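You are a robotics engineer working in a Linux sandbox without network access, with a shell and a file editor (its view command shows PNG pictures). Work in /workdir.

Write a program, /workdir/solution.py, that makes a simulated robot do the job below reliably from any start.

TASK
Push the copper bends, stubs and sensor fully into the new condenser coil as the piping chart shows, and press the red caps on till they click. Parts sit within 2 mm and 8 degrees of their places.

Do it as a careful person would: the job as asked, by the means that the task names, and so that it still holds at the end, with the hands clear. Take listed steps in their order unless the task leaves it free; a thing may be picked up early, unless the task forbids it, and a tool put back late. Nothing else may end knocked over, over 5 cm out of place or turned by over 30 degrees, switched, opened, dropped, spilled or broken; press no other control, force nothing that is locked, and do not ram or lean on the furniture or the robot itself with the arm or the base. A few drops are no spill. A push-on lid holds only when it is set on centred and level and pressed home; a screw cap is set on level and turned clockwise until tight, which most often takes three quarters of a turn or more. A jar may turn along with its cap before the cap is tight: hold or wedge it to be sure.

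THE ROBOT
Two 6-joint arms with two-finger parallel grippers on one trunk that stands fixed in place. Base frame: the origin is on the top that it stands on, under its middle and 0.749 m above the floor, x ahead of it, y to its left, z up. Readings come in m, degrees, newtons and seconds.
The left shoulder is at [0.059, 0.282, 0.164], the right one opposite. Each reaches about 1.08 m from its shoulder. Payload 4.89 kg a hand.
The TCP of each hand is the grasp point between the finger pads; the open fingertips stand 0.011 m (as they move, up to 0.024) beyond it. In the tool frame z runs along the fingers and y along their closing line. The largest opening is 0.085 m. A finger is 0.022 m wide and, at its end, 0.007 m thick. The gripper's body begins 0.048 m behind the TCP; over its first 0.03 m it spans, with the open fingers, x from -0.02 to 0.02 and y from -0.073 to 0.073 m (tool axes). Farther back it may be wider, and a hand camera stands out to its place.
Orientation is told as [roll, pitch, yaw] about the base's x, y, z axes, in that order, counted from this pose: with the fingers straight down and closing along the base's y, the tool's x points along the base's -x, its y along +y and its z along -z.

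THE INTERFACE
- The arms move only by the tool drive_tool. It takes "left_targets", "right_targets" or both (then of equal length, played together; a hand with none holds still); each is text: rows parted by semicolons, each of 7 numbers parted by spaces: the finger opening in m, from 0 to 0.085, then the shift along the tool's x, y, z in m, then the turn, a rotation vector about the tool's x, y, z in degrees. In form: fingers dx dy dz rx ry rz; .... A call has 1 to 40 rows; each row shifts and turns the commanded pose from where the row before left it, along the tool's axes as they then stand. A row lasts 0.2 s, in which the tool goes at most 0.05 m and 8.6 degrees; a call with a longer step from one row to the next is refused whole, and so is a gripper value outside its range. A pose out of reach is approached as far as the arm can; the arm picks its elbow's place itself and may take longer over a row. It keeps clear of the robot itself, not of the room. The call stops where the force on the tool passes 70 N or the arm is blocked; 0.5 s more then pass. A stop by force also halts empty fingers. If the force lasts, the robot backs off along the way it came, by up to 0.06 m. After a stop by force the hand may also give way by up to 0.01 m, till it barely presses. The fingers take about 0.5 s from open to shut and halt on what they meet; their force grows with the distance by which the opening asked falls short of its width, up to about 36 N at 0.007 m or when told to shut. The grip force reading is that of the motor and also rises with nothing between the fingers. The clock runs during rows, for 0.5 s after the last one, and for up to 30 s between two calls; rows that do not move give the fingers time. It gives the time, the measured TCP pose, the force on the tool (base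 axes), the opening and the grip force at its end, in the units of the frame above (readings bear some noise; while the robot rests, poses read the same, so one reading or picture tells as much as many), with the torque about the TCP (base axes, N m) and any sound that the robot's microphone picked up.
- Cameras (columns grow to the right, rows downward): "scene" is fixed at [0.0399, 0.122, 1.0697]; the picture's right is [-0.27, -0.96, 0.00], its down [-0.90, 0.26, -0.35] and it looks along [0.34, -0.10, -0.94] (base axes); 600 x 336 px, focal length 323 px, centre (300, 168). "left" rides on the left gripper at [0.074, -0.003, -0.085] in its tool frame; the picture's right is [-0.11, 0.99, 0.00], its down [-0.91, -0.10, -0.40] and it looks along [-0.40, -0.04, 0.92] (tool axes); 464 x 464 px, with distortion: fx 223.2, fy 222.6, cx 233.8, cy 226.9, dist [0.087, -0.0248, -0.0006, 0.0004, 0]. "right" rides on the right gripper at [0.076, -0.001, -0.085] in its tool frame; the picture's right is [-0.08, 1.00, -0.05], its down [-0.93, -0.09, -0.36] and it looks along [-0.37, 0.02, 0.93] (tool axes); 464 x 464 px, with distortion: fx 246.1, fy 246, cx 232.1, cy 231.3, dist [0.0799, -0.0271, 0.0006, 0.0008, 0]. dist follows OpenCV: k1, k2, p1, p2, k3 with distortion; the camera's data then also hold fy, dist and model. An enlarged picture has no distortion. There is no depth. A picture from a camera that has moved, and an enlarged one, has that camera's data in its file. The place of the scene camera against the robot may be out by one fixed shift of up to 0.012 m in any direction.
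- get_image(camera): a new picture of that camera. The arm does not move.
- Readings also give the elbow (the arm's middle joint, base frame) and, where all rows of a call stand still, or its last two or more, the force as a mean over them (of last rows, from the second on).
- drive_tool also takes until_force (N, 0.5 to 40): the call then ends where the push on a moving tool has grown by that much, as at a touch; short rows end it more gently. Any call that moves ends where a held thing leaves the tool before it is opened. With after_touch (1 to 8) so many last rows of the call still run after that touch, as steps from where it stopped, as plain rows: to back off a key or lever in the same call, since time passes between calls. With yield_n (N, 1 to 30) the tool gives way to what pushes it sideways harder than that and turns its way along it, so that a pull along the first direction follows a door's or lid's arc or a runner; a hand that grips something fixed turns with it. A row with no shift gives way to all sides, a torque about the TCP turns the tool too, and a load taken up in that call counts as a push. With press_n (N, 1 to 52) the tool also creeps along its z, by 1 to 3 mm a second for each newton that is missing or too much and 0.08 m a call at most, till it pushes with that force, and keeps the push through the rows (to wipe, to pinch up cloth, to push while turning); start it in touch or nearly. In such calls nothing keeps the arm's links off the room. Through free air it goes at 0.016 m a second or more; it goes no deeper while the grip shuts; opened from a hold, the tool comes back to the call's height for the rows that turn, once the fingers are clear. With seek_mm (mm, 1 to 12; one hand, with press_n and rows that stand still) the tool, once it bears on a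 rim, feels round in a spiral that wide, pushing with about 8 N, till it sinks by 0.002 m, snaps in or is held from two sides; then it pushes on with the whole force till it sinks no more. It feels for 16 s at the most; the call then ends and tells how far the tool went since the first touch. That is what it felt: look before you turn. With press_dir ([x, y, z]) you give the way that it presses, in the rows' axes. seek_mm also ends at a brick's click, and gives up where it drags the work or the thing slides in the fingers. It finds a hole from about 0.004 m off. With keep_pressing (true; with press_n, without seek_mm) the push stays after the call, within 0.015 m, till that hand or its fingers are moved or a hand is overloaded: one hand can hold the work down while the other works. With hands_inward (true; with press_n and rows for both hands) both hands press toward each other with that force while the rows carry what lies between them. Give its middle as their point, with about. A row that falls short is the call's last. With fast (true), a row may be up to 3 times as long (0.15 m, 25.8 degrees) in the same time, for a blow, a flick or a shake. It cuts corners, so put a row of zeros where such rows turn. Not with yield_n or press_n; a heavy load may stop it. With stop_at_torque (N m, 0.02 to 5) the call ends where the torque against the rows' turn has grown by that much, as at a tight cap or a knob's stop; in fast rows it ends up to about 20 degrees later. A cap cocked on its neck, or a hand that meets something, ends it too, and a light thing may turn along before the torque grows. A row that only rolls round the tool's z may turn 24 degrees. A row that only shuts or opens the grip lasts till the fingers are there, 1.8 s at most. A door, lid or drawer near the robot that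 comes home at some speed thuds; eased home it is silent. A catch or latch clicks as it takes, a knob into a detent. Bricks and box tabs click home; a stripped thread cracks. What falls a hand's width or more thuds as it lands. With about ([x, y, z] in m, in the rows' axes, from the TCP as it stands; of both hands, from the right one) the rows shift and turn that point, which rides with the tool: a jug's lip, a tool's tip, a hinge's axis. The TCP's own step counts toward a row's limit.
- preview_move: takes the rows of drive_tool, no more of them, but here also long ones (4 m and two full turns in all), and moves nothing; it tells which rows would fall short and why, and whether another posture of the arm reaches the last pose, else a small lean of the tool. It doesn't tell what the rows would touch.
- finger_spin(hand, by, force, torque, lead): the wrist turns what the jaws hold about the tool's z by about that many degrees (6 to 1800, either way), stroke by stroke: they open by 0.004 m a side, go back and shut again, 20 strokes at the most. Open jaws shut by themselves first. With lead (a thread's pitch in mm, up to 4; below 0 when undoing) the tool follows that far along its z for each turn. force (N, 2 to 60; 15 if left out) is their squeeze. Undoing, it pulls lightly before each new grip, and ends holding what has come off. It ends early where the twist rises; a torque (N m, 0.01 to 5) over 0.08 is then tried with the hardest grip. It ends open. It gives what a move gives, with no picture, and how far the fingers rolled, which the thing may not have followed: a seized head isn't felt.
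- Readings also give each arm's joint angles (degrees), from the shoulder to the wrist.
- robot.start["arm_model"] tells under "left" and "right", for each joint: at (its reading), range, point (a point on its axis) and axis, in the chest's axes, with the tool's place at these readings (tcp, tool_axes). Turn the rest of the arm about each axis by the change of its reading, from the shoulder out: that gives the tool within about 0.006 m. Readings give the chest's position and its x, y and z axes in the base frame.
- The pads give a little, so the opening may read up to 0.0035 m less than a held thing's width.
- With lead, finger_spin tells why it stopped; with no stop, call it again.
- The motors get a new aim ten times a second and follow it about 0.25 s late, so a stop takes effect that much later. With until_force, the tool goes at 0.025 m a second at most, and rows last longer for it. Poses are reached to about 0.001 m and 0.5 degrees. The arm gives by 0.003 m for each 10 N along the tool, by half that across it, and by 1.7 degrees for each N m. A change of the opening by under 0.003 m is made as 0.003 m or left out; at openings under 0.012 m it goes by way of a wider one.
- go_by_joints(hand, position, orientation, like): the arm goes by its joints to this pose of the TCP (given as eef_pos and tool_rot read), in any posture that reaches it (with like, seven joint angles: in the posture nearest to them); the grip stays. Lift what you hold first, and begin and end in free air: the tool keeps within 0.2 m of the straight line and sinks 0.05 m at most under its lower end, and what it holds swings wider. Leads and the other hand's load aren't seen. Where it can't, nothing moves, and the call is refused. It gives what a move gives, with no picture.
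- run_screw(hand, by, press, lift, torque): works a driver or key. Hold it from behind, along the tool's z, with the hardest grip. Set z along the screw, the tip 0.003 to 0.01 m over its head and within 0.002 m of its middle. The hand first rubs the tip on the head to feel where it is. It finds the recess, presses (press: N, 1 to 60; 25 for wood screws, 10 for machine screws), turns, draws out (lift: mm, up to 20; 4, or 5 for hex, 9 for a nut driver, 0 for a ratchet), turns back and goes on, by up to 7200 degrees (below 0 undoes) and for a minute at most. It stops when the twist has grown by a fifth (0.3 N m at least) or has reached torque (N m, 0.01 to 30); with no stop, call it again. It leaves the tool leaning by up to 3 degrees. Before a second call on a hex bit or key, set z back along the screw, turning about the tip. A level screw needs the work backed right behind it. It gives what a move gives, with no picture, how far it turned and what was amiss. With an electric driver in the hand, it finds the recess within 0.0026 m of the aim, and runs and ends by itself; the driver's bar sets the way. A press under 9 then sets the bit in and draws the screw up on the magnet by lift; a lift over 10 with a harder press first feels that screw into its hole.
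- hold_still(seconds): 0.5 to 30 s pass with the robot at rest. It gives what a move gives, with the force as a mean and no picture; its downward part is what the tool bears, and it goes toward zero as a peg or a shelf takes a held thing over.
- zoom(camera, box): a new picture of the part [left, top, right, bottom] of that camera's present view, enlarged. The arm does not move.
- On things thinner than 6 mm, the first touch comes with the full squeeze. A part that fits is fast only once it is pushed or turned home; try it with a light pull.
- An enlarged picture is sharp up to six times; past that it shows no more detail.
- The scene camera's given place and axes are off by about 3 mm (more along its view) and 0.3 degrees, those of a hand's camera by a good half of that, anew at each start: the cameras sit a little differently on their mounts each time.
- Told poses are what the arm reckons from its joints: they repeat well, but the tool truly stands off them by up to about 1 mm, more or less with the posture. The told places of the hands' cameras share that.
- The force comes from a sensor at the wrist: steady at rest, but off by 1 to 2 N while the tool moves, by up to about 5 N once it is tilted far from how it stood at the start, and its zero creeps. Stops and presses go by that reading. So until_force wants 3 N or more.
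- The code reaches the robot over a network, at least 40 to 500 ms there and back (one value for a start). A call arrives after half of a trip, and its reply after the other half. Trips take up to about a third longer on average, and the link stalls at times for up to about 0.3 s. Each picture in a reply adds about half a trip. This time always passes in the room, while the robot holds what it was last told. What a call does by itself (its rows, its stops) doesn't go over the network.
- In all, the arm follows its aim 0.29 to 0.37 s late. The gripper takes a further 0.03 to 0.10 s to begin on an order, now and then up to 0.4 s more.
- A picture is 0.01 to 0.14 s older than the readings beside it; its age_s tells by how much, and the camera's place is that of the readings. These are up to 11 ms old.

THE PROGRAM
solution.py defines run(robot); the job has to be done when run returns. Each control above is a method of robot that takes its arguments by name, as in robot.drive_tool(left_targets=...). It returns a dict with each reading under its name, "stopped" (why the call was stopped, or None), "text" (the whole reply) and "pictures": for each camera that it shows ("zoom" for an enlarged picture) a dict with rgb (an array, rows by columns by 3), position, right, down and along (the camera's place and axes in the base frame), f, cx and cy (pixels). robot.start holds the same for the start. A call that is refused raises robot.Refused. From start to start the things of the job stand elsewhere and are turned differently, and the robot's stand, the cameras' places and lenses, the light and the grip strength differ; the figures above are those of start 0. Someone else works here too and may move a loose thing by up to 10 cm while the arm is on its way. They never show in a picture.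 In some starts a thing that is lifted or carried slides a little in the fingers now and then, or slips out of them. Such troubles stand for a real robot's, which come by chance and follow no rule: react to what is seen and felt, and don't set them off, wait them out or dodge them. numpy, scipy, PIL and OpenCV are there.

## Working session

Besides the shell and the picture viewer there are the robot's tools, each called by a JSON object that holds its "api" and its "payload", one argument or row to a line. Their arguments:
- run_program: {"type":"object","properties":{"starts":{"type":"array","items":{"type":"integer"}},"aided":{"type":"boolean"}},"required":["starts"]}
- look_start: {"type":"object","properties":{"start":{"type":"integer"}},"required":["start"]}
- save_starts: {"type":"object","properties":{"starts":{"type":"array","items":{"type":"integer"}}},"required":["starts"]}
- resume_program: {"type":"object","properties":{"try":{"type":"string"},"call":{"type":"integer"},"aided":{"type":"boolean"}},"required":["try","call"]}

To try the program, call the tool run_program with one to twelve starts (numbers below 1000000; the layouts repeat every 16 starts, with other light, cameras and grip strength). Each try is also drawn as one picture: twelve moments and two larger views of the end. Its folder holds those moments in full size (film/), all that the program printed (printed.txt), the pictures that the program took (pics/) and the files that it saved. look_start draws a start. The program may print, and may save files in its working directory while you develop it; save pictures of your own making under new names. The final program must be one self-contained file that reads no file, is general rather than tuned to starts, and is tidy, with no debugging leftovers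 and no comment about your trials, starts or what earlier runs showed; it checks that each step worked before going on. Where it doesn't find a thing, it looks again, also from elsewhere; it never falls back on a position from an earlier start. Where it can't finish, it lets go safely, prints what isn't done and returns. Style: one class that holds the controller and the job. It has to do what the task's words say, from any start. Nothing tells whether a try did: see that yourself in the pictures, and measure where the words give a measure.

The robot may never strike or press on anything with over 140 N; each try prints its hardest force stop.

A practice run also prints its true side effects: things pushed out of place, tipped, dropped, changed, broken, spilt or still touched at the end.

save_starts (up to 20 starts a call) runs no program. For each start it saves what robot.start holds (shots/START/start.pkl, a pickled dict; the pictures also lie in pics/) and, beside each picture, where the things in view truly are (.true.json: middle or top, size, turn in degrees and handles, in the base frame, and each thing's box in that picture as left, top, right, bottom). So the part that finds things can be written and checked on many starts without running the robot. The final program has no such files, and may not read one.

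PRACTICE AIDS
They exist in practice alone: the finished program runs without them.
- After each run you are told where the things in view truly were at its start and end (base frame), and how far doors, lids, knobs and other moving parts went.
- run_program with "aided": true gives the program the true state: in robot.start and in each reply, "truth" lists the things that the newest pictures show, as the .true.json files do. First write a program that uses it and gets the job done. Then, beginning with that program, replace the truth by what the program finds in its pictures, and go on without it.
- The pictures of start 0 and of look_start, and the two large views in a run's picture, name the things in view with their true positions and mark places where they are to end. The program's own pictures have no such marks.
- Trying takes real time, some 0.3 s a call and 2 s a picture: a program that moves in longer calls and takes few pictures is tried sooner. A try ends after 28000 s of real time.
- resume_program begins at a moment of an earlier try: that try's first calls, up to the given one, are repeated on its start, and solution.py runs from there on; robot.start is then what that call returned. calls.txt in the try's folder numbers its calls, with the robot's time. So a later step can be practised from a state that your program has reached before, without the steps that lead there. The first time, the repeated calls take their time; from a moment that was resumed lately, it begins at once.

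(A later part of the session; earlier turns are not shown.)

```bash
cd /workdir && cat dev/hooks.py && cat dev/sum.sh && cat dev/ed.py && ls dev runs | head -120
```

```text
# ---- development hooks (not part of the final program)
import pickle, time, traceback, copy
np.set_printoptions(precision=4, suppress=True, linewidth=220)
TN = {"short": "short return", "tall": "tall cross", "necked": "necked", "collared": "collared", "sensor": "coil sensor", "cap": "dust cap"}
LOG = []
def log(*a):
    LOG.append(' '.join(str(x) for x in a))
    open('log.txt', 'a').write(LOG[-1] + '\n')
def mm(v): return np.round(np.asarray(v) * 1000, 1)
class Rec:
    def __init__(s, r): s.r = r; s.start = r.start; s.Refused = r.Refused; s.truth = r.start.get('truth') or []; s.n = 0; s.pics = 0
    def __getattr__(s, name):
        def f(**kw):
            rep = getattr(s.r, name)(**kw); s.n += 1
            if name in ('zoom', 'get_image'): s.truth = rep.get('truth') or []; s.pics += 1
            if rep.get('stopped') and 'as much as was asked' not in rep['stopped']: log('   STOP call', s.n, rep['stopped'][:200])
            if name == 'drive_tool':
                ex = [l for l in rep['text'].split('\n') if not l.startswith(('left_', 'right_', 'right joints', 'left joints', 'chest', 't:', 'stopped', 'stops so far'))]
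                if ex: log('   NOTE call', s.n, 't', rep['t'], str(ex)[:300])
            return rep
        return f
def slim(views): return [SimpleNamespace(**{k: ((v * 255).astype(np.uint8) if k == 'seen' else v) for k, v in vars(w).items() if k not in ('masks', 'warmth', 'light')}) for w in views]
class Dev(CoilFitter):
    k = 0
    def dump(s, tag, **kw):
        s.k += 1
        kw['self'] = {k: v for k, v in vars(s).items() if k != 'robot'}
        kw['self']['state'] = {k: v for k, v in s.state.items() if k != 'pictures'}
        kw['truth'] = s.robot.truth; kw['call'] = s.robot.n
        kw['self']['lens'] = {k: SimpleNamespace(**dict(vars(v), rgb=np.zeros(v.rgb.shape[:2] + (0,)))) for k, v in s.lens.items()}
        pickle.dump(kw, open('%03d_%s.pkl' % (s.k, tag), 'wb'))
    def true(s, kind, p):
        c = [t for t in s.robot.truth if TN[kind] in t['name']]
        if not c: return None
        t = min(c, key=lambda t: norm(np.array(t['centre']) - p))
        return t if norm(np.array(t['centre']) - p) < 0.03 else None
    def cmp(s, kind, T):
        p = apply(T, s.shape(kind).middle); t = s.true(kind, p)
        tilt = np.degrees(np.arccos(np.clip(T[2, 2], -1, 1))); yaw = np.degrees(np.arctan2(T[1, 0], T[0, 0]))
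        o = f'{kind} at {mm(p)} tilt {tilt:.1f}'
        if t: o += f' ERR {mm(p - t["centre"])} truetilt {t["tilt"]}' + (f' dyaw {(yaw - t["yaw"] + 90) % 180 - 90:.1f}' if kind in SPAN else '')
        return o
    def fit_coil(s, views, coil, rim_height=None):
        s.dump('coil', views=views, coil=coil, rim=rim_height)
        r = super().fit_coil(views, coil, rim_height); log('coil', r[0], mm(r[1][:3, 3]), turn_of(r[1]), rim_height); return r
    def locate_chart(s, view):
        s.dump('chart', views=[view]); r = super().locate_chart(view); log('chart', (inv(s.work) @ r[0])[:3, 3], s.decode_chart(r[1]) is not None); return r
    def find_parts(s, views):
        s.dump('survey', views=slim(views)); t = time.process_time()
        r = super().find_parts(views)
        log('survey', s.k, 'call', s.robot.n, 'cpu %.1f' % (time.process_time() - t))
        for p in r: log('    S %.2f' % p.quality, s.cmp(p.kind, p.pose))
        return r
    def best_fit(s, guesses, shifts, views, spread):
        r = super().best_fit(guesses, shifts, views, spread)
        s.dump('held' if s.held else 'fit', views=slim(views), guesses=guesses, shifts=shifts, spread=spread, result=r)
        if s.held:
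            d = r.pose @ inv(s.held.pose)
            log('  held', s.k, 'q %.2f' % r.quality, 'foot moved', mm((r.pose - s.held.pose)[:3, 3]), np.round(turn_of(d), 1), s.cmp(r.kind, s.tool(s.worker) @ r.pose))
        else: log('  fit', s.k, len(views), 'q %.2f' % r.quality, s.cmp(r.kind, r.pose))
        return r
    def handle(s, part, kinds):
        log('HANDLE', part.kind, mm(s.middle(part)), 'call', s.robot.n, 't', s.state['t'], 'cpu %.0f' % time.process_time())
        return super().handle(part, kinds)
    def pick(s, part, grip):
        log('  pick', grip.hand, 'w', mm(grip.width), 'cost %.1f' % grip.cost, 'tooltilt %.0f' % np.degrees(np.arccos(min(1, -grip.tool[2, 2]))), 'room', mm(s.room(grip.hand, grip.tool, grip.gap, s.obstacles(but=part))), 'q', np.round(joints_for(grip.hand, grip.tool)), 'call', s.robot.n)
        super().pick(part, grip); log('  picked', mm(s.state[grip.hand + '_opening']), 't', s.state['t'])
    def feel_down(s, hand, goal, force):
        r = super().feel_down(hand, goal, force); log('  feel', mm(s.tool(hand)[:3, 3] - (s.tgt if s.tgt is not None else goal)[:3, 3]), s.state[hand + '_wrist_force']); return r
    tgt = None
    def insert(s, placing):
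        log('  insert', placing.slot.label, 'tooltilt %.0f' % np.degrees(np.arccos(min(1, -placing.tool[2, 2]))), 'room', mm(s.room(placing.hand, placing.tool, placing.gap, s.obstacles())), 'call', s.robot.n); s.tgt = placing.tool
        try: r = super().insert(placing)
        finally: s.tgt = None
        if not r: log('  INSERT FAILED')
        return r
    def set_down(s, rest):
        log('  SETDOWN', mm(rest.pose[:3, 3]), 'upright' if rest.pose[2, 2] > .9 else 'lying', 'call', s.robot.n); return super().set_down(rest)
    top = None
    def press(s, hand, force, rows=6, **o):
        a = s.tool(hand)[:3, 3]; r = super().press(hand, force, rows, **o)
        if s.top is not None: log('  press', s.pk, hand, 'from', mm(a - s.top), 'to', mm(s.tool(hand)[:3, 3] - s.top), s.state[hand + '_wrist_force'], 'click' if s.clicked else '')
        return r
    def press_home(s, hand, slot):
        s.top = apply(s.seat(hand, slot), (0, 0, HEIGHT[slot.kind] * s.scale + fingertip(0))); s.pk = slot.kind
        try: return super().press_home(hand, slot)
        finally: s.top = None
    def attempt(s, step, *a):
        def f(*a):
            try: return step(*a)
            except RuntimeError as e:
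                log('SETBACK', e, 'call', s.robot.n, 't', s.state['t'], [f.name for f in traceback.extract_tb(e.__traceback__)][1:]); s.dump('setback'); raise
        return super().attempt(f, *a)
    def final(s):
        if not s.robot.truth or not s.slots: return
        seen = {}
        for h, y in (('left', 0.1), ('right', -0.1)):
            s.set_gap(h, WIDE); s.travel(h, s.work @ downward((0.0, y, 0.25)))
            for dy in (-0.05, 0.05):
                s.look(h, apply(s.work, (0, y + dy, 0.1)), 0.08)
                for i, sl in enumerate(s.slots):
                    t = s.true(sl.kind, apply(s.work @ sl.pose, s.shape(sl.kind).middle))
                    if t: seen[i] = t
        for i, sl in enumerate(s.slots):
            t = seen.get(i)
            log('FINAL', sl.kind, sl.label, *((mm(t['centre'] - apply(s.work @ sl.pose, s.shape(sl.kind).middle)), t['tilt'], t['foot_top_z']) if t else ['MISSING']))
def run(robot):
    t = time.time(); d = Dev(Rec(robot))
    try:
        d.run(); log('END', sum(s.home for s in d.slots), 'calls', d.robot.n, 'pics', d.robot.pics, 't', d.state['t'], 'real %.0f cpu %.0f' % (time.time() - t, time.process_time()))
        d.final()
    except Exception:
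        log(traceback.format_exc()); print('CRASH'); d.dump('crash')
#!/bin/bash
# sum.sh NNN : one block per try
for d in /workdir/runs/$1_*; do echo "== $(basename $d) $(grep -h ^END $d/log.txt) | home $(grep -c '^FINAL.*\[' $d/log.txt)"; grep -h -E "SETBACK|STOP call|FAILED|SETDOWN|Error|NOTE" $d/log.txt | grep -v -e "heard: snap'" -e "it sank" | cut -c1-${2:-150} | head -${3:-8}; done
class Ed:
    def __init__(s,f='/workdir/dev/main.py'): s.f=f; s.s=open(f).read()
    def rep(s,a,b,n=1):
        assert s.s.count(a)==n,(s.s.count(a),a); s.s=s.s.replace(a,b)
    def span(s,a,b,new):
        assert s.s.count(a)==1,(s.s.count(a),a); i=s.s.index(a); j=s.s.index(b,i+len(a)); s.s=s.s[:i]+new+s.s[j:]
    def fn(s,name,new):
        """replace the def (with its decorators) of this name"""
        import ast
        n=[n for n in ast.walk(ast.parse(s.s)) if isinstance(n,ast.FunctionDef) and n.name==name and (n.col_offset==4)==(new.startswith('    ') or new=='') and n.col_offset<=4]
        assert len(n)==1,(name,len(n)); n=n[0]; L=s.s.split('\n')
        a=min([n.lineno]+[d.lineno for d in n.decorator_list])-1
        L[a:n.end_lineno+(new=='')]=new.rstrip('\n').split('\n') if new else []; s.s='\n'.join(L)
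    def save(s):
        compile(s.s,s.f,'exec'); open(s.f,'w').write(s.s)
dev:
base.py
c1.py
e1.py
e2.py
e3.py
e4.py
ed.py
hooks.py
lay.pkl
main.py
main_v1.py
main_v2.py
mklay.py
mkres.py
off.py
ortho.py
p1.py
p2.py
show.py
show2.py
show3.py
sim.py
sum.sh
t1.py
t2.py
t3.py
t4.py
t5.py
t6.py
t7.py
t8.py
u.py
why.py
x1.py
x2.py

runs:
002_start1
003_start0
006_start0
007_start10
007_start15
007_start30
007_start4
008_start0
009_start0
010_start0
011_start0
012_start1
012_start10
012_start11
012_start12
012_start2
012_start3
012_start4
012_start5
012_start6
012_start7
012_start8
012_start9
013_start0
013_start1
```

```bash
cd /workdir && sed -n 420,820p dev/main.py
```

```text
        self.held = None
        self.worker = "right"
        self.surveys = 0
        self.surveyed = False
        self.clicks = 0
        self.mishaps = []
        self.tried = []
        self.random = np.random.default_rng(0)

    # ------------------------------------------------------------------ room to move

    def shape(self, kind):
        return shape(kind, self.scale)

    def screens(self):
        """What stands high enough to hide a part, apart from the arms."""
        solids = [boxes([((-0.11, -0.028, 0), (0.078, 0.028, 0.105)),
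                         ((-0.055, -0.055, 0), (0.055, 0.055, 0.07))]),
                  rod((0, 0, 0.1), (-0.15, 0, 0.8), 0.025)]
        solids += [arm_base(hand) for hand in SIDE]
        if self.coil:
            solids += [moved(self.work, boxes(np.array(COIL_TOP) * self.scale)),
                       moved(self.work, boxes(TALL_FIXTURES))]
        else:
            solids.append(boxes([((0.56, -2, 0), (1, 2, 2)), ((0.35, -2, 0), (1, 2, 0.29))]))
        if self.chart is not None:
            solids.append(moved(self.chart, boxes([((-0.003, -0.216, 0), (0.006, 0.216, 0.31))])))
        elif self.coil:
            solids.append(moved(self.work, boxes([((0.17, -0.4, 0), (0.4, 0.4, 0.12)),
                                                  ((0.22, -0.4, 0), (0.4, 0.4, 0.28))])))
        solids += [moved(self.work @ slot.pose, self.shape(slot.kind).solids)
                   for slot in self.slots if slot.filled]
        return np.vstack(solids)

    def low_fixtures(self):
        things = (((0, 0, 0), COIL_FOOT), ((-0.105, 0, 0), HOLDER),
                  ((0.0175, 0.305, 0), RACK), ((0.0175, -0.305, 0), RACK))
        return np.vstack([moved(self.work @ pose(place), boxes(np.array(corners) * self.scale))
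                          for place, corners in things]
                         + [boxes([((-0.04, y - 0.1, -0.02), (0.162, y + 0.1, 0.004)) for y in (-0.42, 0.42)])])

    def obstacles(self, but=None):
        loose = [moved(part.pose, self.shape(part.kind).solids) for part in self.parts if part is not but]
        return np.vstack([self.screens(), self.low_fixtures()] + loose)

    def arm_solids(self, hand):
        """The whole arm as it stands now; the last solid is its camera."""
        frames = arm_frames(hand, np.delete(self.state[hand + "_joint angles"], 2))
        return np.vstack([moved(frame, link) for frame, link in zip(frames, link_solids())]
                         + [moved(self.tool(hand), hand_solids(self.gap[hand]))])

    def clearance(self, hand, tool, gap, solids, floor=0.001, load=None):
        """The arm's least distance from the solids and the robot; -1 where it cannot be at all."""
        spheres = hand_balls(gap) if load is None else np.vstack([hand_balls(gap), load])
        lowest = (apply(tool, spheres[:, :3])[:, 2] - spheres[:, 3]).min() - self.work[2, 3]
        joints = joints_for(hand, tool) if lowest > floor else None
        if joints is None:
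            return -1.0
        shoulder, elbow, wrist, _ = arm_frames(hand, joints)
        upper_arm = np.vstack([arm_base(hand), moved(shoulder, link_solids()[0])])
        forearm = padded(moved(elbow, link_solids()[1]), 0.007)
        bench = boxes([((-1, -2, -1), (2, 2, self.work[2, 3]))])
        solids = np.vstack([solids, parked_arm(OTHER[hand])])
        return min(spacing(tool, spheres, np.vstack([solids, forearm])),
                   spacing(elbow, link_balls()[1], solids),
                   spacing(wrist, link_balls()[2], np.vstack([solids, upper_arm, bench])),
                   3 * spacing(tool, HAND_GUARD, upper_arm), 0.015 * (ELBOW_LIMIT - joints[2]))

    def load(self, hand):
        """What the hand carries, as spheres in the tool frame."""
        if self.held is None or hand != self.worker:
            return None
        return balls(moved(self.held.pose, self.shape(self.held.kind).solids))

    @staticmethod
    def sweep(hand, start, end):
        """Tool poses, a row apart, along the straight way between two sets of joint angles."""
        probe = [arm_frames(hand, joints)[3] for joints in np.linspace(start, end, 7)]
        steps = [inv(a) @ b for a, b in zip(probe, probe[1:])]
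        rows = 6 * max(max(norm(step[:3, 3]) / 0.043, norm(turn_of(step)) / 7.8) for step in steps)
        return [arm_frames(hand, joints)[3] for joints in np.linspace(start, end, int(rows) + 2)[1:]]

    @staticmethod
    def effort(start, end):
        return norm((end - start) * [1.3, 1.2, 1.0, 0.5, 0.8, 0.6]) / 100

    def route(self, hand, goal, detours=0):
        """The shortest clear way to the goal through raised poses and random detours, or None."""
        solids = np.vstack([self.obstacles(), padded(self.arm_solids(OTHER[hand]), ARMS_APART)])
        start, gap, load = self.aim[hand], self.gap[hand], self.load(hand)
        ends = [(end, self.clearance(hand, end, gap, solids, -1, load)) for end in (start, goal)]
        if joints_for(hand, start) is None or ends[1][1] <= 0:
            return None

        def clear(tool):
            need = min(room - 0.2 * abs(room) + 0.12 * norm(tool[:3, 3] - end[:3, 3]) for end, room in ends)
            return self.clearance(hand, tool, gap, solids, 0.02, load) > min(need, 0.025)

        stops = [raised(end, height) for end in (start, goal) for height in (0.06, 0.13, 0.22)]
        stops += [pose(np.array([x, y * SIDE[hand], 0.36]) - end[:3, 3]) @ end
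                  for x, y in ((0.38, 0.2), (0.4, 0.5)) for end in (start, goal, DOWN)]
        stops += [pose(self.random.normal((0, 0, 0.05), 0.06)) @ end @ pose(turn=self.random.normal(0, 12, 3))
                  for end in (start, goal) * detours]
        nodes = [joints_for(hand, tool) for tool in [start, goal] + list(filter(clear, stops))]
        ways, queue = {}, [(0.0, 0.0, 0, 0)]
        while queue and 1 not in ways:
            _, cost, node, before = heapq.heappop(queue)
            if node in ways:
                continue
            leg = self.sweep(hand, nodes[before], nodes[node]) if node else []
            if all(map(clear, leg)):
                ways[node] = ways.get(before, []) + leg
                for after, joints in enumerate(nodes):
                    total = cost + self.effort(nodes[node], joints) + 0.03
                    heapq.heappush(queue, (total + self.effort(joints, nodes[1]), total, after, node))
        return ways.get(1)

    # ------------------------------------------------------------------ moving

    def tool(self, hand):
        frame = pose(self.state[hand + "_eef_pos"])
        frame[:3, :3] = Rotation.from_euler("xyz", self.state[hand + "_tool_rot"], True).as_matrix()
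        return frame @ DOWN

    def drive(self, hand, rows, **options):
        """Plays rows of shifts and turns; tells whether the call was stopped."""
        text = "; ".join(" ".join(f"{v:.6f}" for v in (self.gap[hand], *row)) for row in rows)
        try:
            self.state = self.robot.drive_tool(**{hand + "_targets": text}, **options)
        except self.robot.Refused as refusal:
            raise RuntimeError(f"a move was refused: {refusal}") from refusal
        heard = str(self.state.get("heard", ""))
        self.clicks += "snap" in heard or "click" in heard
        if self.held is not None and self.gap[self.worker] == 0:
            self.check_grip()
        return bool(self.state["stopped"])

    def follow(self, hand, way, step=0.048, **options):
        """Moves in straight lines through the poses; tells whether it got to the last."""
        poses = [self.aim[hand]]
        for goal in way:
            start, change = poses[-1], inv(poses[-1]) @ goal
            shift, turn = change[:3, 3], turn_of(change)
            count = int(max(norm(shift) / step, norm(turn) / 8.4)) + 1
            poses += [start @ pose(shift * i / count, turn * i / count) for i in range(1, count + 1)]
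        steps = [inv(a) @ b for a, b in zip(poses, poses[1:])]
        rows = [(*change[:3, 3], *turn_of(change)) for change in steps]
        stopped = any(self.drive(hand, rows[i:i + 40], **options) for i in range(0, len(rows), 40))
        miss = inv(poses[-1]) @ self.tool(hand)
        share = 1.0 if stopped else 0.0 if options else 0.3
        arrived = not stopped and norm(miss[:3, 3]) < 0.004 and norm(turn_of(miss)) < 2
        share = share if arrived or options else 1.0
        self.aim[hand] = poses[-1] @ pose(share * miss[:3, 3], share * turn_of(miss))
        return arrived

    def go(self, hand, *way, **options):
        if not self.follow(hand, way, **options):
            raise RuntimeError(f"the {hand} hand was held up")

    def back_off(self, hand, height, step=0.02):
        """Rises out of a touch, after which the arm's aim has to be read anew."""
        self.follow(hand, [raised(self.aim[hand], height)], step)
        self.aim[hand] = self.tool(hand)

    def travel(self, hand, goal, onward=()):
        """Goes round all obstacles. Parks the other arm if it is in the way, here or onward."""
        other, way = padded(self.arm_solids(OTHER[hand]), ARMS_APART), None
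        if all(self.clearance(hand, tool, self.gap[hand], other, -1) > 0 for tool in onward):
            way = self.route(hand, goal)
        if way is None:
            self.park(OTHER[hand])
            way = self.route(hand, goal) or self.route(hand, goal, 25)
        if way is None:
            raise RuntimeError(f"the {hand} hand has no clear way")
        self.go(hand, *way)

    def park(self, hand):
        """Takes the arm out of the work, if there is a way."""
        if norm(self.aim[hand] - parking(hand)) > 0.05:
            way = self.route(hand, parking(hand)) or self.route(hand, parking(hand), 25)
            if way is not None:
                self.go(hand, *way)

    def set_gap(self, hand, gap):
        gap = round(min(gap, WIDE), 3)
        if gap != self.gap[hand]:
            self.gap[hand] = gap
            self.drive(hand, np.zeros((2, 6)))

    def force(self, hand):
        return self.state[hand + "_wrist_force"][2]

    def press(self, hand, force):
        """Bears down until the wrist reads this force, aiming inwards as far as the arm yields outwards."""
        inwards = unit((apply(MIRROR[hand], SHOULDER) - self.aim[hand][:3, 3]) * [1, 1, 0])
        way = (0.18 * inwards - [0, 0, 1]) @ self.aim[hand][:3, :3]
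        lowest = self.tool(hand)[2, 3] - 0.015
        for _ in range(7):
            missing = force - self.force(hand)
            if missing < 2 or self.tool(hand)[2, 3] < lowest:
                break
            count = int(missing / 7) + 1
            if self.drive(hand, [(*ARM_YIELD * missing / count * way, 0, 0, 0)] * count + [np.zeros(6)]):
                break
        self.aim[hand] = self.tool(hand)
        return self.aim[hand][2, 3]

    def feel_down(self, hand, goal, force):
        """Creeps to the goal or until it meets something; gives the height left to go."""
        self.follow(hand, [goal], 0.0012, until_force=force)
        return self.tool(hand)[2, 3] - goal[2, 3]

    def easiest(self, hand, choices, gap, room, test=None):
        """Of (cost, pose) choices, the cheapest to get to that leaves this much room."""
        now, solids, ranked = joints_for(hand, self.aim[hand]), self.obstacles(), []
        for cost, tool in choices:
            joints = joints_for(hand, tool)
            if joints is not None and now is not None:
                ranked.append((cost + self.effort(now, joints), tool))
        for _, tool in sorted(ranked, key=lambda choice: choice[0]):
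            if self.clearance(hand, tool, gap, solids) > room and (test is None or test(tool)):
                return tool
        raise RuntimeError(f"the {hand} hand has no room there")

    def visit(self, hand, frame, yaw=0.0, pitch=0.0):
        """Takes the open hand to a viewpoint, or as near to it as there is room; False if it cannot."""
        offsets = grid((0, 0.04, 0.08, 0.14), np.arange(4) * 0.05 * SIDE[hand], (0, 0.03, 0.06)).reshape(-1, 3)
        choices = [(8 * abs(offset).sum(), frame @ pose(offset, (0, 100 * offset[0], 0)) @ downward((0, 0, 0), yaw, pitch))
                   for offset in offsets]
        try:
            self.set_gap(hand, WIDE)
            self.travel(hand, self.easiest(hand, choices, WIDE, 0.02))
            return True
        except RuntimeError:
            return False

    # ------------------------------------------------------------------ taking pictures

    def view_of(self, hand, picture):
        camera = pose(picture["position"])
        axes = np.array([picture["right"], picture["down"], picture["along"]]).T
        camera[:3, :3] = Rotation.from_matrix(axes).as_matrix()
        return SimpleNamespace(
            rgb=np.asarray(picture["rgb"]), camera=camera @ self.trim[hand],
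            focal=np.array([picture["f"], picture.get("fy", picture["f"])]),
            centre=np.array([picture["cx"], picture["cy"]]) - 0.5, dist=picture.get("dist", (0, 0)))

    def look(self, hand, point=None, radius=0.06):
        """A picture by the hand's camera, whole or enlarged round a point."""
        if point is None:
            return self.view_of(hand, self.robot.get_image(camera=hand)["pictures"][hand])
        lens = self.lens[hand]
        lens.camera, size = self.tool(hand) @ self.mount[hand], np.array(lens.rgb.shape[1::-1])
        half = int(np.clip(radius * pixels_per_metre(lens, point), size.min() / 12 + 1, size.min() / 2))
        middle = np.clip(project(lens, point), half, size - half).astype(int)
        box = [int(v) for v in (*(middle - half), *(middle + half))]
        return self.view_of(hand, self.robot.zoom(camera=hand, box=box)["pictures"]["zoom"])

    @staticmethod
    def mark_colours(view, point):
        """Adds maps of where the view shows copper, red and blue things about as far off as point."""
        detail = pixels_per_metre(view, point)
        log = np.log(blurred(view.rgb, 0.7 if detail < 1500 else 1.2) + 8)
        view.warmth, yellow = log[..., 0] - log[..., 1], log[..., 1] - log[..., 2]
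        window = np.ones((int(0.012 * detail) * 2 + 1,) * 2, np.uint8)
        ground = cv2.morphologyEx(cv2.medianBlur(view.warmth, 5), cv2.MORPH_OPEN, window)
        wood = (view.warmth > 0) & (view.warmth + yellow > 0.45) & (view.warmth - ground < 0.1)
        ground = np.maximum(ground, np.percentile(ground[wood], 30) if wood.mean() > 0.1 else 0.15)
        warm, red = ramp(view.warmth - ground, 0.07, 0.19), ramp(view.warmth - 1.5 * yellow, 0.1, 0.4)
        view.masks = {"warm": warm, "red": warm * red, "blue": ramp(-view.warmth - yellow, 0.05, 0.35)}
        view.light, view.ground = log.mean(2), ground

    def mark_parts(self, view, point):
        """Marks the colours, with a tube's gleams and dark bore, but without the coil's blue foot."""
        self.mark_colours(view, point)
        warm, blue, detail = view.masks["warm"], view.masks["blue"], pixels_per_metre(view, point)
        gleam = ramp(cv2.morphologyEx(view.light, cv2.MORPH_TOPHAT, disc(0.005 * detail)), 0.2, 0.35)
        whole = np.maximum(warm, gleam * cv2.dilate(warm, disc(0.0025 * detail)) * (1 - blue))
        view.masks["warm"] = cv2.morphologyEx(whole, cv2.MORPH_CLOSE, disc(0.0045 * detail))
        added = view.masks["warm"] - warm
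        view.warmth += added * np.maximum(view.ground + 0.2 - view.warmth, 0)
        plate = shown(view, moved(self.work, boxes(np.array(COIL_FOOT) * self.scale, 0.002))) > 0
        tint = blurred(view.rgb[..., 2], 1) - blurred(view.rgb[..., 0], 1)
        paint = tint[plate & (blue * view.seen > 0.5)]
        if len(paint):
            blue[plate] *= ramp(tint[plate] / np.percentile(paint, 70), 1.3, 1.7)

    def look_down(self, hand, point, radius=None):
        """A picture of the bench, with its parts and what is hidden in it marked."""
        view = self.look(hand) if radius is None else self.look(hand, point, radius)
        arms = np.vstack([self.arm_solids(hand)[:-1], self.arm_solids(OTHER[hand])])
        view.seen = ramp(shown(view, np.vstack([self.screens(), padded(arms, 0.002)])), 0.5, 0)
        self.mark_parts(view, point)
        return view

    def vantage(self, hand, point, earlier):
        """A tool pose with a free, slanting view of the point from a new side."""
        choices, solids = [], self.screens()
        for yaw, pitch, right, down in itertools.product(range(0, 360, 30), (0, -15, 20),
                                                         (-0.4, 0, 0.4), (-0.4, -0.1)):
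            tool = downward((0, 0, 0), yaw, pitch)
            camera = tool @ self.mount[hand]
            sight = camera[:3, :3] @ unit(np.array([right, down, 1]))
            apart = min([math.degrees(math.acos(min(sight @ unit(point - view.camera[:3, 3]), 1)))
                         for view in earlier] + [55])
            cost = abs(math.degrees(math.acos(-sight[2])) - 35) / 15 + (55 - apart) / 8
            choices += [(cost + abs(pitch) / 60 + 10 * far, pose(point - far * sight - camera[:3, 3]) @ tool)
                        for far in (0.25, 0.32, 0.42)]
        around = point + grid((-0.004, 0.004), (-0.004, 0.004), (-0.015, 0.025)).reshape(-1, 3)

        def free(tool):
            eye = (tool @ self.mount[hand])[:3, 3]
            upper_arm = moved(arm_frames(hand, joints_for(hand, tool))[0], link_solids()[0])
            return not crossed(eye, around - eye, np.vstack([solids, upper_arm])).any()

        return self.easiest(hand, choices, self.gap[hand], 0.025, free)

    # ------------------------------------------------------------------ the coil and its chart

    @staticmethod
    def spot_coil(view):
        """x, y, z, yaw and scale of the coil from the pattern of its tube ends, or None."""
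        plane = grid(np.arange(0.08, 0.65, 0.0015), np.arange(-0.4, 0.4, 0.0015) + view.camera[1, 3],
                     RIM_HEIGHT)
        log = np.log(blurred(view.rgb, 0.8) + 8)
        warmth = sample(log[..., 0] - log[..., 1], project(view, plane))
        spots = blurred(warmth, 4.5) - blurred(warmth, 8)
        spots = plane[(spots == cv2.dilate(spots, np.ones((13, 13)))) & (spots > 0.015)][:, :2]
        tree, spots, holes = cKDTree(spots), spots @ [1, 1j], HOLES[:, :2] @ [1, 1j]
        margins = grid((-0.028, 0.028), np.linspace(-0.186, 0.186, 49)).reshape(-1, 2) @ [1, 1j]
        tint, fits = log[..., 0] - log[..., 2] - 1, []
        for first, second in itertools.permutations(spots, 2):
            factor = (second - first) / (holes[10] - holes[1])
            if 0.88 < abs(factor) < 1.12 and factor.real > 0:
                laid = first + factor * (holes - holes[1])
                miss, match = tree.query(np.c_[laid.real, laid.imag])
                good = miss < 0.006
                if good.sum() >= 20:
                    factor, middle = np.polyfit(holes[good], spots[match][good], 1)
                    plate = middle + factor * margins
                    plate = np.c_[plate.real, plate.imag, np.full(len(plate), COIL_TOP[0][1][2])]
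                    fits.append((sample(tint, project(view, plate)).mean() - good.sum() / 100, good.sum(), factor, middle))
        _, count, factor, middle = min(fits, key=lambda fit: fit[0], default=(0, 0, 0, 0))
        if count < 23:
            return None
        return np.array([middle.real, middle.imag, RIM_HEIGHT, np.angle(factor, True), abs(factor)])

    @staticmethod
    def rim_points(coil, radius):
        """Points round all the rims, and their outward directions."""
        around = np.linspace(0, 2 * np.pi, 20, endpoint=False)
        spokes = np.tile(np.c_[np.cos(around), np.sin(around), 0 * around], (24, 1))
        frame = pose(coil[:3], (0, 0, coil[3]))
        points = (np.repeat(HOLES * [1, 1, 0], 20, 0) + radius * spokes) * coil[4]
        return apply(frame, points), spokes @ frame[:3, :3].T

    def rim_edges(self, view, camera, coil, radius, reach):
        """Where the view shows rims against the end plate: their numbers, pixels and normals."""
        points, spokes = self.rim_points(coil, radius)
        slant = (camera[:3, 3] - points) / (camera[2, 3] - coil[2])
        pixels = project(view, points, camera)
        inside = ((pixels > 10) & (pixels < np.array(view.rgb.shape[1::-1]) - 10)).all(1)
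        offsets = np.linspace(-reach, reach, 41)
        lines = project(view, points[:, None] + spokes[:, None] * offsets[:, None], camera)
        colours = sample(blurred(view.rgb, 0.8), lines)
        fall = -np.gradient(colours[..., 0] - colours[..., 2], axis=1) * np.exp(-(offsets / reach) ** 2 / 2)
        peak = fall.argmax(1)
        use = inside & ((slant * spokes).sum(1) < 0.08) & (norm(slant, axis=1) < 1.25)
        if use.sum() < 20:
            raise RuntimeError("the coil is out of view")
        use = np.flatnonzero(use & (peak % 40 > 0) & (fall.max(1) > 0.4 * np.median(fall.max(1)[use])))
        along = unit(project(view, points + np.cross([0, 0, 1e-3], spokes), camera) - pixels)
        return use, lines[use, peak[use]], along[use, ::-1] * [1, -1]

    def fit_coil(self, views, coil, rim_height=None):
        """Fits the coil, and the camera's error on its mount, to the rims in several views."""
        prior = np.r_[coil, RIM_RADIUS, np.zeros(6)]
        spread = np.r_[0.02, 0.02, 0.01, 3, 0.03, 0.0002, [0.002] * 3, [0.2] * 3]
        values = prior.copy()
        if rim_height is not None:
            prior[2], spread[2] = rim_height, 0.0001

        def misses(trial, edges):
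            points = self.rim_points(trial, trial[5])[0]
            trim = pose(trial[6:9], trial[9:])
            off = [((found - project(view, points[use], view.camera @ trim)) * normals).sum(1)
                   for view, (use, found, normals) in zip(views, edges)]
            return np.r_[0.3 * np.arcsinh(np.concatenate(off) / 0.5), (trial - prior) / spread]

        for reach in (0.005, 0.004, 0.003, 0.002, 0.0012, 0.0012):
            trim = pose(values[6:9], values[9:])
            edges = [self.rim_edges(view, view.camera @ trim, values, values[5], reach) for view in views]
            result = least_squares(misses, values, x_scale=spread, args=(edges,), max_nfev=12)
            values = result.x
        if np.median(abs(result.fun)) > 0.3:
            raise RuntimeError("the coil's tube ends do not fit the pictures")
        return values[:5], pose(values[6:9], values[9:])

    def place_coil(self, hand, coil):
        self.scale = float(coil[4])
        self.work = self.coil[hand] = pose(coil[:3] - [0, 0, RIM_HEIGHT * coil[4]], (0, 0, coil[3]))
```

```bash
cd /workdir && sed -n 820,1180p dev/main.py
```

```text
        self.work = self.coil[hand] = pose(coil[:3] - [0, 0, RIM_HEIGHT * coil[4]], (0, 0, coil[3]))

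    def find_coil(self):
        for hand, x, y in (("right", 0.33, -0.08), ("right", 0.36, -0.2), ("left", 0.33, 0.05),
                           ("left", 0.42, -0.08), ("right", 0.42, -0.32), ("left", 0.3, 0.2)):
            if self.visit(hand, pose((x, y, 0.37))):
                view = self.look(hand)
                coil = self.spot_coil(view)
                if coil is not None:
                    self.visit(hand, pose((x, coil[1] + np.copysign(0.12, coil[1] - y), 0.36)))
                    return self.fit_coil([view, self.look(hand)], coil)[0]
        raise RuntimeError("the coil was not found")

    def calibrate(self, hand, coil):
        """Measures the coil as this arm reckons it: by views from all round, and by a touch."""
        frame, side, views = raised(self.work, RIM_HEIGHT * self.scale), SIDE[hand], []
        for y, height, yaw, radius in ((0.12, 0.09, 0, 0.07), (0, 0.14, 80, 0.11), (0, 0.14, -30, 0.11),
                                       (0, 0.14, -140, 0.11), (0, 0.25, -60, 0.19), (-0.12, 0.09, 0, 0.07)):
            if self.visit(hand, frame @ pose((0.04 * (y != 0), y * side, height)), yaw * side):
                views.append(self.look(hand, apply(frame, (0, y * side, 0)), radius))
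        if len(views) < 3:
            raise RuntimeError(f"the {hand} hand cannot get over the coil")
        self.place_coil(hand, self.fit_coil(views, coil)[0])
        self.set_gap(hand, 0)
        over_rims = [(30 * abs(hole[1]), self.work @ downward(hole * self.scale + [0, 0, fingertip(0) + 0.03]))
                     for hole in HOLES]
        above = self.easiest(hand, over_rims, 0, 0.025)
        self.travel(hand, above, [raised(above, -0.03)])
        zero = self.force(hand)
        self.go(hand, raised(above, -0.022), until_force=8)
        if self.feel_down(hand, raised(above, -0.04), 5) < 0.002:
            raise RuntimeError("the coil was not felt where it is seen")
        rim_height = self.press(hand, zero + 11) - fingertip(0)
        self.back_off(hand, 0.05)
        coil, self.trim[hand] = self.fit_coil(views, coil, rim_height)
        self.place_coil(hand, coil)
        return coil

    def locate_chart(self, view):
        """The chart's pose and a function that gives the colours at places on its diagram."""
        picture = blurred(view.rgb, 0.8)
        log = np.log(picture + 8)
        vivid = ramp(log.max(2) - log.min(2), 0.3, 0.7)
        lean = pose(turn=(0, 30, 0))

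        def pixels(places, boards):
            flat = apply(lean, np.c_[0 * places[:, 0], places[:, 1], places[:, 0] + 0.196])
            x, y, yaw, size = np.atleast_2d(boards).T[..., None]
            foot = x + 1j * y + size * np.exp(1j * np.radians(yaw)) * (flat[:, :2] @ [1, 1j])
            return project(view, apply(self.work, np.dstack([foot.real, foot.imag, size * flat[:, 2]])))

        bars = grid(-0.08, (np.arange(-2, 3)[:, None] * 0.079 + [-0.03, 0, 0.03]).ravel())
        inked = np.vstack([HOLES[:, :2], WELL[:2], bars])
        blank = np.vstack([grid((-0.095, -0.064, -0.028, 0.028), np.linspace(-0.17, 0.17, 8)).reshape(-1, 2),
                           grid((-0.08, -0.013, 0.013), (-0.2, 0.2)).reshape(-1, 2),
                           grid(-0.08, np.arange(-1.5, 2) * 0.079)])

        def mismatch(boards, image):
            return sample(image, pixels(blank, boards)).mean(1) - sample(image, pixels(inked, boards)).mean(1)

        boards = grid(np.arange(0.12, 0.27, 0.008), np.arange(-0.2, 0.2, 0.008), np.arange(-12, 13, 4.0),
                      (0.97, 1.0, 1.03)).reshape(-1, 4)
        soft, steps = blurred(vivid, 2.5), np.vstack([np.zeros(4), np.diag([0.005, 0.005, 2, 0.015])])
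        rough = np.concatenate([mismatch(some, soft) for some in np.array_split(boards, 10)])
        best = min((minimize(lambda b: mismatch(b, soft)[0], board, method="Nelder-Mead",
                             options={"initial_simplex": board + steps})
                    for board in boards[np.argsort(rough)[:8]]), key=lambda result: result.fun).x
        paper = np.median(sample(picture, pixels(blank, best))[0], 0) + 1
        frame = self.work @ pose((*best[:2], 0), (0, 0, best[2])) @ lean
        return frame, lambda places: sample(picture, pixels(places, best))[0] / paper

    @staticmethod
    def decode_chart(colours_at):
        """The (kind, holes) that the diagram shows, or None if they do not add up."""
        def tints(places):
            log = np.log(colours_at(places) + 0.05)
            return log - log.mean(1, keepdims=True)

        kinds = ("short", "tall", "necked", "collared", None)
        legend = np.vstack([tints(grid(-0.08, np.arange(2, -2, -1) * 0.079)), np.zeros(3)])

        def read(places):
            return [kinds[i] for i in norm(tints(places)[:, None] - legend, axis=2).argmin(1)]

        marks = read(HOLES)
        found = [(kind, (i,)) for i, kind in enumerate(marks) if kind in ("necked", "collared")]
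        for i, j in itertools.combinations(range(24), 2):
            kind = marks[i]
            if kind == marks[j] and abs(norm(HOLES[i] - HOLES[j]) - SPAN.get(kind, 0)) < 0.001:
                line = read(np.linspace(HOLES[i], HOLES[j], 15))
                if line[7] is not None and line.count(None) <= 2:
                    found.append((kind, (i, j)))
        return found if sorted(i for _, holes in found for i in holes) == list(range(24)) else None

    def read_chart(self):
        for (x, y, pitch), hand in itertools.product(((0, 0, -38), (0.04, 0.1, -35), (0.03, -0.1, -35)), SIDE):
            if self.visit(hand, self.work @ pose((x, y, 0.34)), 0, pitch):
                frame, colours_at = self.locate_chart(self.look(hand))
                plan = self.decode_chart(colours_at)
                if plan:
                    break
        else:
            raise RuntimeError("the piping chart could not be read")
        self.chart = frame
        for kind, holes in plan:
            ends = HOLES[list(holes)]
            label = "-".join(("front ", "back ")[i // 12] + str(i % 12 + 1) for i in holes)
            self.add_slot(kind, label, ends.mean(0), np.angle((ends[-1] - ends[0]) @ [1, 1j, 0], True))
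            if kind == "collared":
                self.add_slot("cap", label, ends[0] + [0, 0, HEIGHT[kind] - DEPTH[kind]])
        self.add_slot("sensor", "the well", WELL)

    def add_slot(self, kind, label, mouth, yaw=0.0):
        seat = pose((mouth - [0, 0, DEPTH[kind]]) * self.scale, (0, 0, yaw))
        self.slots.append(SimpleNamespace(kind=kind, label=label, pose=seat, filled=False, home=False))

    def seat(self, hand, slot):
        """The pose of the part that sits home in this slot, as this arm reckons it."""
        return self.coil[hand] @ slot.pose

    def open_slots(self, kind):
        """The empty slots of this kind under which all that belongs there is home."""
        def under(low, high):
            return (norm((low.pose - high.pose)[:2, 3]) < 0.005
                    and (low.kind, high.kind) in (("short", "tall"), ("collared", "cap")))

        return [slot for slot in self.slots if slot.kind == kind and not slot.filled
                and all(low.home for low in self.slots if under(low, slot))]

    # ------------------------------------------------------------------ seeing the parts

    def stances(self, kind, step=15):
        """The poses in which a part can rest with its middle above the origin."""
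        body = self.shape(kind)
        lying = pose((0, 0, body.rings[..., 1].max()), (90, 0, 0)) @ pose(-body.middle)
        return ([pose(turn=(0, 0, yaw)) for yaw in range(0, 180 if kind in SPAN else 1, step)]
                + [pose(turn=(0, 0, yaw)) @ lying for yaw in range(0, 360, step)])

    def match(self, guesses, shifts, views):
        """Shifts each (kind, pose) to where it covers most of its colour; gives the best first."""
        centre = np.mean([apply(frame, self.shape(kind).middle) for kind, frame in guesses], 0)
        cells, scores = grid(np.arange(-48, 49), np.arange(-48, 49))[..., ::-1], 0
        for view in views:
            origin, cell = project(view, centre), 0.0015 * pixels_per_metre(view, centre)
            votes = {colour: sample(blurred((2.4 * mask - 1) * view.seen, cell / 2), origin + cell * cells)
                     for colour, mask in view.masks.items()}
            offsets, rows = (project(view, centre + shifts) - origin) / cell, []
            for kind, frame in guesses:
                rows.append(0)
                for colour, rings in self.shape(kind).pieces.items():
                    rings = project(view, apply(frame, rings[:, ::2]))
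                    mask, corner = silhouette((rings - origin) / cell * 3, 2)
                    mask = cv2.blur(mask.astype(np.float32), (3, 3))[::3, ::3]
                    cover = cv2.filter2D(votes[colour], -1, mask, anchor=(0, 0), borderType=cv2.BORDER_CONSTANT)
                    rows[-1] += sample(cover, offsets + corner / 3 + 48)
            scores = scores + np.array(rows)
        return [(guesses[i][0], pose(shifts[scores[i].argmax()]) @ guesses[i][1])
                for i in np.argsort(-scores.max(1))]

    def outline(self, kind, frame, view):
        """Points of the part on its outline in this view, and the outline's normals there."""
        body = self.shape(kind)
        cell = pixels_per_metre(view, frame[:3, 3]) / 3000
        mask, corner = silhouette(project(view, apply(frame, body.rings)) / cell, 2)
        line = max(cv2.findContours(mask, cv2.RETR_EXTERNAL, cv2.CHAIN_APPROX_NONE)[0], key=len)[:, 0]
        normals = unit(np.roll(line, -4, 0) - np.roll(line, 4, 0))[::3, ::-1] * [-1, 1]
        tree = cKDTree(project(view, apply(frame, body.skin)) / cell - corner)
        return body.skin[tree.query(line[::3] + 3 * normals)[1]], normals

    def edges(self, kind, frame, view, reach):
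        """For visible outline points: how far out the picture's edge lies, and how plain it is."""
        points, normals = self.outline(kind, frame, view)
        normals = normals * pixels_per_metre(view, frame[:3, 3])
        pixels, offsets = project(view, apply(frame, points)), np.linspace(-reach, reach, 31)
        lines = pixels[:, None] + normals[:, None] * offsets[:, None]
        step = 0.0005 * normals[:, None]
        fall = sample(view.warmth, lines - step) - sample(view.warmth, lines + step)
        if kind == "sensor":
            fall[points[:, 2] > 0.02105 * self.scale] *= -1
        fall *= np.exp(-(offsets / reach) ** 2 / 2)
        seen = np.minimum(sample(view.seen, pixels + 0.0015 * normals), sample(view.seen, pixels)) > 0.5
        plain = ramp(fall.max(1), 0.03, 0.12) * (fall.argmax(1) % 30 > 0)
        return points[seen], normals[seen], offsets[fall.argmax(1)][seen], plain[seen]

    def refine(self, kind, frame, views, spread):
        """Pulls a pose onto the edges in the views, as far as spread (shift, turn) makes likely."""
        pivot, change = pose(apply(frame, self.shape(kind).middle)), np.zeros(6)

        def changed(amounts):
            return pivot @ pose(*(amounts * spread).reshape(2, 3)) @ inv(pivot) @ frame

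        for reach in (0.004, 0.003, 0.0025, 0.002, 0.0015, 0.0012):
            rows, wanted = [np.eye(6)], [-change]
            nudged = [changed(change + 0.01 * axis) for axis in np.vstack([np.zeros(6), np.eye(6)])]
            for view in views:
                points, normals, off, plain = self.edges(kind, nudged[0], view, reach)
                out = np.array([(project(view, apply(trial, points)) * normals).sum(1) for trial in nudged])
                weight = np.sqrt(plain / (1 + (3 * off / reach) ** 2) ** 2) / 0.001
                rows.append(((out[1:] - out[0]) * 100 * weight / (normals ** 2).sum(1)).T)
                wanted.append(off * weight)
            change = change + np.linalg.lstsq(np.vstack(rows), np.concatenate(wanted), rcond=None)[0]
        return changed(change)

    def agreement(self, kind, frame, views):
        """From 0 to 1: how well the part's colours fill its silhouette and end there."""
        inside, union, body = 0.0, 1.0, self.shape(kind)
        for view in views:
            cell = pixels_per_metre(view, frame[:3, 3]) / 2000
            mask, corner = silhouette(project(view, apply(frame, body.rings)) / cell, 14)
            pixels = (np.indices(mask.shape)[::-1].transpose(1, 2, 0) + corner) * cell
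            seen = sample(view.seen, pixels)
            colour = np.max([sample(view.masks[name], pixels) for name in body.pieces], 0) * seen
            inside += (colour * mask).sum()
            union += (np.maximum(seen, 0.1) * mask + colour * (1 - mask)).sum()
        return inside / union

    def sharpness(self, kind, frame, views):
        """The share of the part's visible outline that lies on an edge in the views."""
        found = [self.edges(kind, frame, view, 0.002)[2:] for view in views]
        off, plain = (np.concatenate(values) for values in zip(*found))
        return (plain * ramp(abs(off), 0.0012, 0.0005)).sum() / (len(off) + 10)

    def best_fit(self, guesses, shifts, views, spread):
        """The part, of these guesses, that explains close views best."""
        fits = []
        for kind, frame in self.match(guesses, shifts, views)[:4]:
            frame = self.refine(kind, frame, views, spread)
            quality = math.sqrt(self.agreement(kind, frame, views) * self.sharpness(kind, frame, views))
            fits.append(SimpleNamespace(kind=kind, pose=frame, quality=quality))
        return max(fits, key=lambda fit: fit.quality)

    def resting_guesses(self, colour, point):
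        """Every way in which a part of this colour may rest near the point."""
        foot, near = pose((*point[:2], self.work[2, 3])), np.arange(-0.021, 0.022, 0.0015)
        guesses = [(kind, foot @ stance) for kind in HEIGHT if COLOUR.get(kind, "copper") == colour
                   for stance in self.stances(kind)]
        return guesses, grid(near, near, (0, 0.004, 0.008, 0.016)).reshape(-1, 3)

    def fit_resting(self, colour, point, views):
        return self.best_fit(*self.resting_guesses(colour, point), views, np.array([0.005, 0.005, 0.002, 5, 5, 15]))

    def find_parts(self, views):
        """The loose parts on which overlapping views of the bench agree."""
        space = apply(self.work, grid(np.arange(-0.33, 0.385, 0.003), np.arange(-0.62, 0.6, 0.003),
                                      (0.008, 0.018, 0.03, 0.042, 0.054)))
        pixels = [project(view, space) for view in views]
        count = sum(sample(view.seen, where) for view, where in zip(views, pixels))
        shares = {name: (sum(sample(view.masks[name] * view.seen, where) for view, where in zip(views, pixels))
                         / np.maximum(count, 1.4)).max(2) for name in views[0].masks}
        found = []
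        for name in ("warm", "blue"):
            solid = cv2.dilate((shares[name] > 0.6).astype(np.uint8), np.ones((3, 3)))
            blobs, labels, stats, middles = cv2.connectedComponentsWithStats(solid)
            for blob in range(1, blobs):
                point = space[round(middles[blob, 1]), round(middles[blob, 0]), 1]
                colour = name if name == "blue" else "red" if shares["red"][labels == blob].max() > 0.5 else "copper"
                showing = [view for view in views if sample(view.seen, project(view, point[None]))[0] > 0.5]
                showing = sorted(showing, key=lambda view: norm(view.camera[:3, 3] - point))[:4]
                if showing and stats[blob, 4] > 12 and stats[blob, 2:4].max() < 45:
                    kind, frame = self.match(*self.resting_guesses(colour, point), showing)[0]
                    found.append(SimpleNamespace(kind=kind, pose=frame, examined=False,
                                                 quality=self.agreement(kind, frame, showing)))
        parts = []
        for part in sorted(found, key=lambda part: -part.quality):
            if part.quality > 0.3 and all(norm(self.middle(part) - self.middle(kept)) > 0.018 for kept in parts):
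                parts.append(part)
        return parts

    def middle(self, part):
        return apply(part.pose, self.shape(part.kind).middle)

    def survey(self):
        """Looks over the whole bench, each time from somewhat different places."""
        shift = (0.0, -0.05, 0.04)[self.surveys % 3]
        self.surveys += 1
        views = []
        for hand in (self.worker, OTHER[self.worker]):
            for x, y in ((0.0, 0.09), (0.2, 0.09), (0.2, 0.28), (0.0, 0.28), (0.0, 0.46), (0.2, 0.46)):
                spot = self.work @ pose((x + shift, (y + shift / 2) * SIDE[hand], 0))
                if self.visit(hand, raised(spot, 0.33)):
                    views.append(self.look_down(hand, spot[:3, 3]))
        if len(views) < 2:
            raise RuntimeError("the bench could not be looked over")
        self.parts, self.surveyed = self.find_parts(views), True

    def examine(self, hand, part):
        """Settles a part's kind and pose by close views from two or three sides."""
        views = []
        for _ in range(3):
            point = self.middle(part)
            self.travel(hand, self.vantage(hand, point, views))
            views.append(self.look_down(hand, point, 0.06))
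            if len(views) > 1:
                fit = self.fit_resting(COLOUR.get(part.kind, "copper"), point, views)
                if fit.quality > 0.7:
                    break
        if fit.quality < 0.5:
            raise self.missing(f"no {NAME[part.kind]} is there on a closer look")
        part.kind, part.pose, part.quality, part.examined = fit.kind, fit.pose, fit.quality, True

    def missing(self, message):
        """The error for a part that is not where it was thought to be; it calls for a new survey."""
        self.surveyed = False
        return RuntimeError(message)

    def look_at_held(self, hand):
        """The other hand's picture of this one's fingers, placed in the tool frame by their outline."""
        point = np.array([0, 0, 0.03])
        view = self.look(OTHER[hand], apply(self.tool(hand), point))
        view.camera = inv(self.tool(hand)) @ self.coil[hand] @ inv(self.coil[OTHER[hand]]) @ view.camera
        self.mark_colours(view, point)
        coloured = np.clip(sum(view.masks.values()), 0, 1)
        dark = ramp(np.percentile(view.light, 70) - view.light, 0.3, 0.5)
        view.seen = 1 - dark * (1 - coloured)
        eye, cells = view.camera[:3, 3], grid(np.arange(-25, 105), np.arange(-170, 171)) * 0.0003
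        plane = cells @ np.array([[0, 0, 1], unit(np.cross(eye, [0, 0, 1]))])
        fingers = crossed(eye, plane[:, 20:-20] - eye, finger_solids(self.state[hand + "_opening"]))
        votes = sample((2 * dark - 1) * (1 - coloured), project(view, plane))
        score = cv2.matchTemplate(votes, 2 * fingers.astype(np.float32) - 1, cv2.TM_CCORR)
        view.camera = pose(plane[0, 20] - plane[0, blurred(score, 1.5).argmax()]) @ view.camera
        return view

    def measure_held(self, hand):
        """Shows the part to the other hand, which measures how it sits in the fingers."""
        watcher, side, held = OTHER[hand], SIDE[hand], self.held
        middle = self.work @ pose((0.12, 0, 0.24))
        posts = [middle @ downward((0, -side * y, -0.005), 90 * side, -64) for y in (0.3, 0.34, 0.26, 0.4)]
        if min(norm(post - self.aim[watcher]) for post in posts) > 0.05:
            self.set_gap(watcher, WIDE)
            self.travel(watcher, self.easiest(watcher, zip(range(4), posts), WIDE, 0.015))
        views = []
        for yaws in ((35, -35, 145, -145), None):
            yaws = yaws or (-yaw, 180 - yaw)
            show = self.easiest(hand, [(0, middle @ downward((0, side * 0.04, 0), yaw)) for yaw in yaws], 0, 0.02)
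            yaw = turn_of(inv(self.work) @ show @ DOWN)[2]
            self.travel(hand, show)
            views.append(self.look_at_held(hand))
        pinch, near = pose((0, 0, 0.018)), np.arange(-0.012, 0.0125, 0.001)
        guesses = [(held.kind, pinch @ pose(turn=(0, swing, 0)) @ inv(pinch) @ held.pose)
                   for swing in range(-48, 49, 8)]
        fit = self.best_fit(guesses, grid(near, 0, near).reshape(-1, 3), views,
                            np.array([0.004, 0.0005, 0.004, 2, 10, 2]))
        if fit.quality < 0.5:
            raise RuntimeError(f"the {NAME[held.kind]} is not seen well in the fingers")
        held.pose = fit.pose

    # ------------------------------------------------------------------ choosing grips

    def grips(self, kind, frame):
        """The ways to take a resting part by either hand, cheapest first."""
        found = []
        for cost, hold, width in holds(kind, self.scale):
            tool = frame @ hold
            if abs(tool[2, 1]) > 0.35 or tool[2, 2] > -0.45:
                continue
            cost += 3 * (1 + tool[2, 2]) + 3 * abs(tool[2, 1])
            for hand in SIDE:
                joints = joints_for(hand, tool)
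                if joints is not None:
                    price = (cost + abs(joints[5] - joints[0]) / 300 + max(75 - joints[2], 0) / 12
                             - 3 * SIDE[hand] * (tool[1, 3] + self.work[1, 3] / 2) + 0.3 * (hand != self.worker))
```

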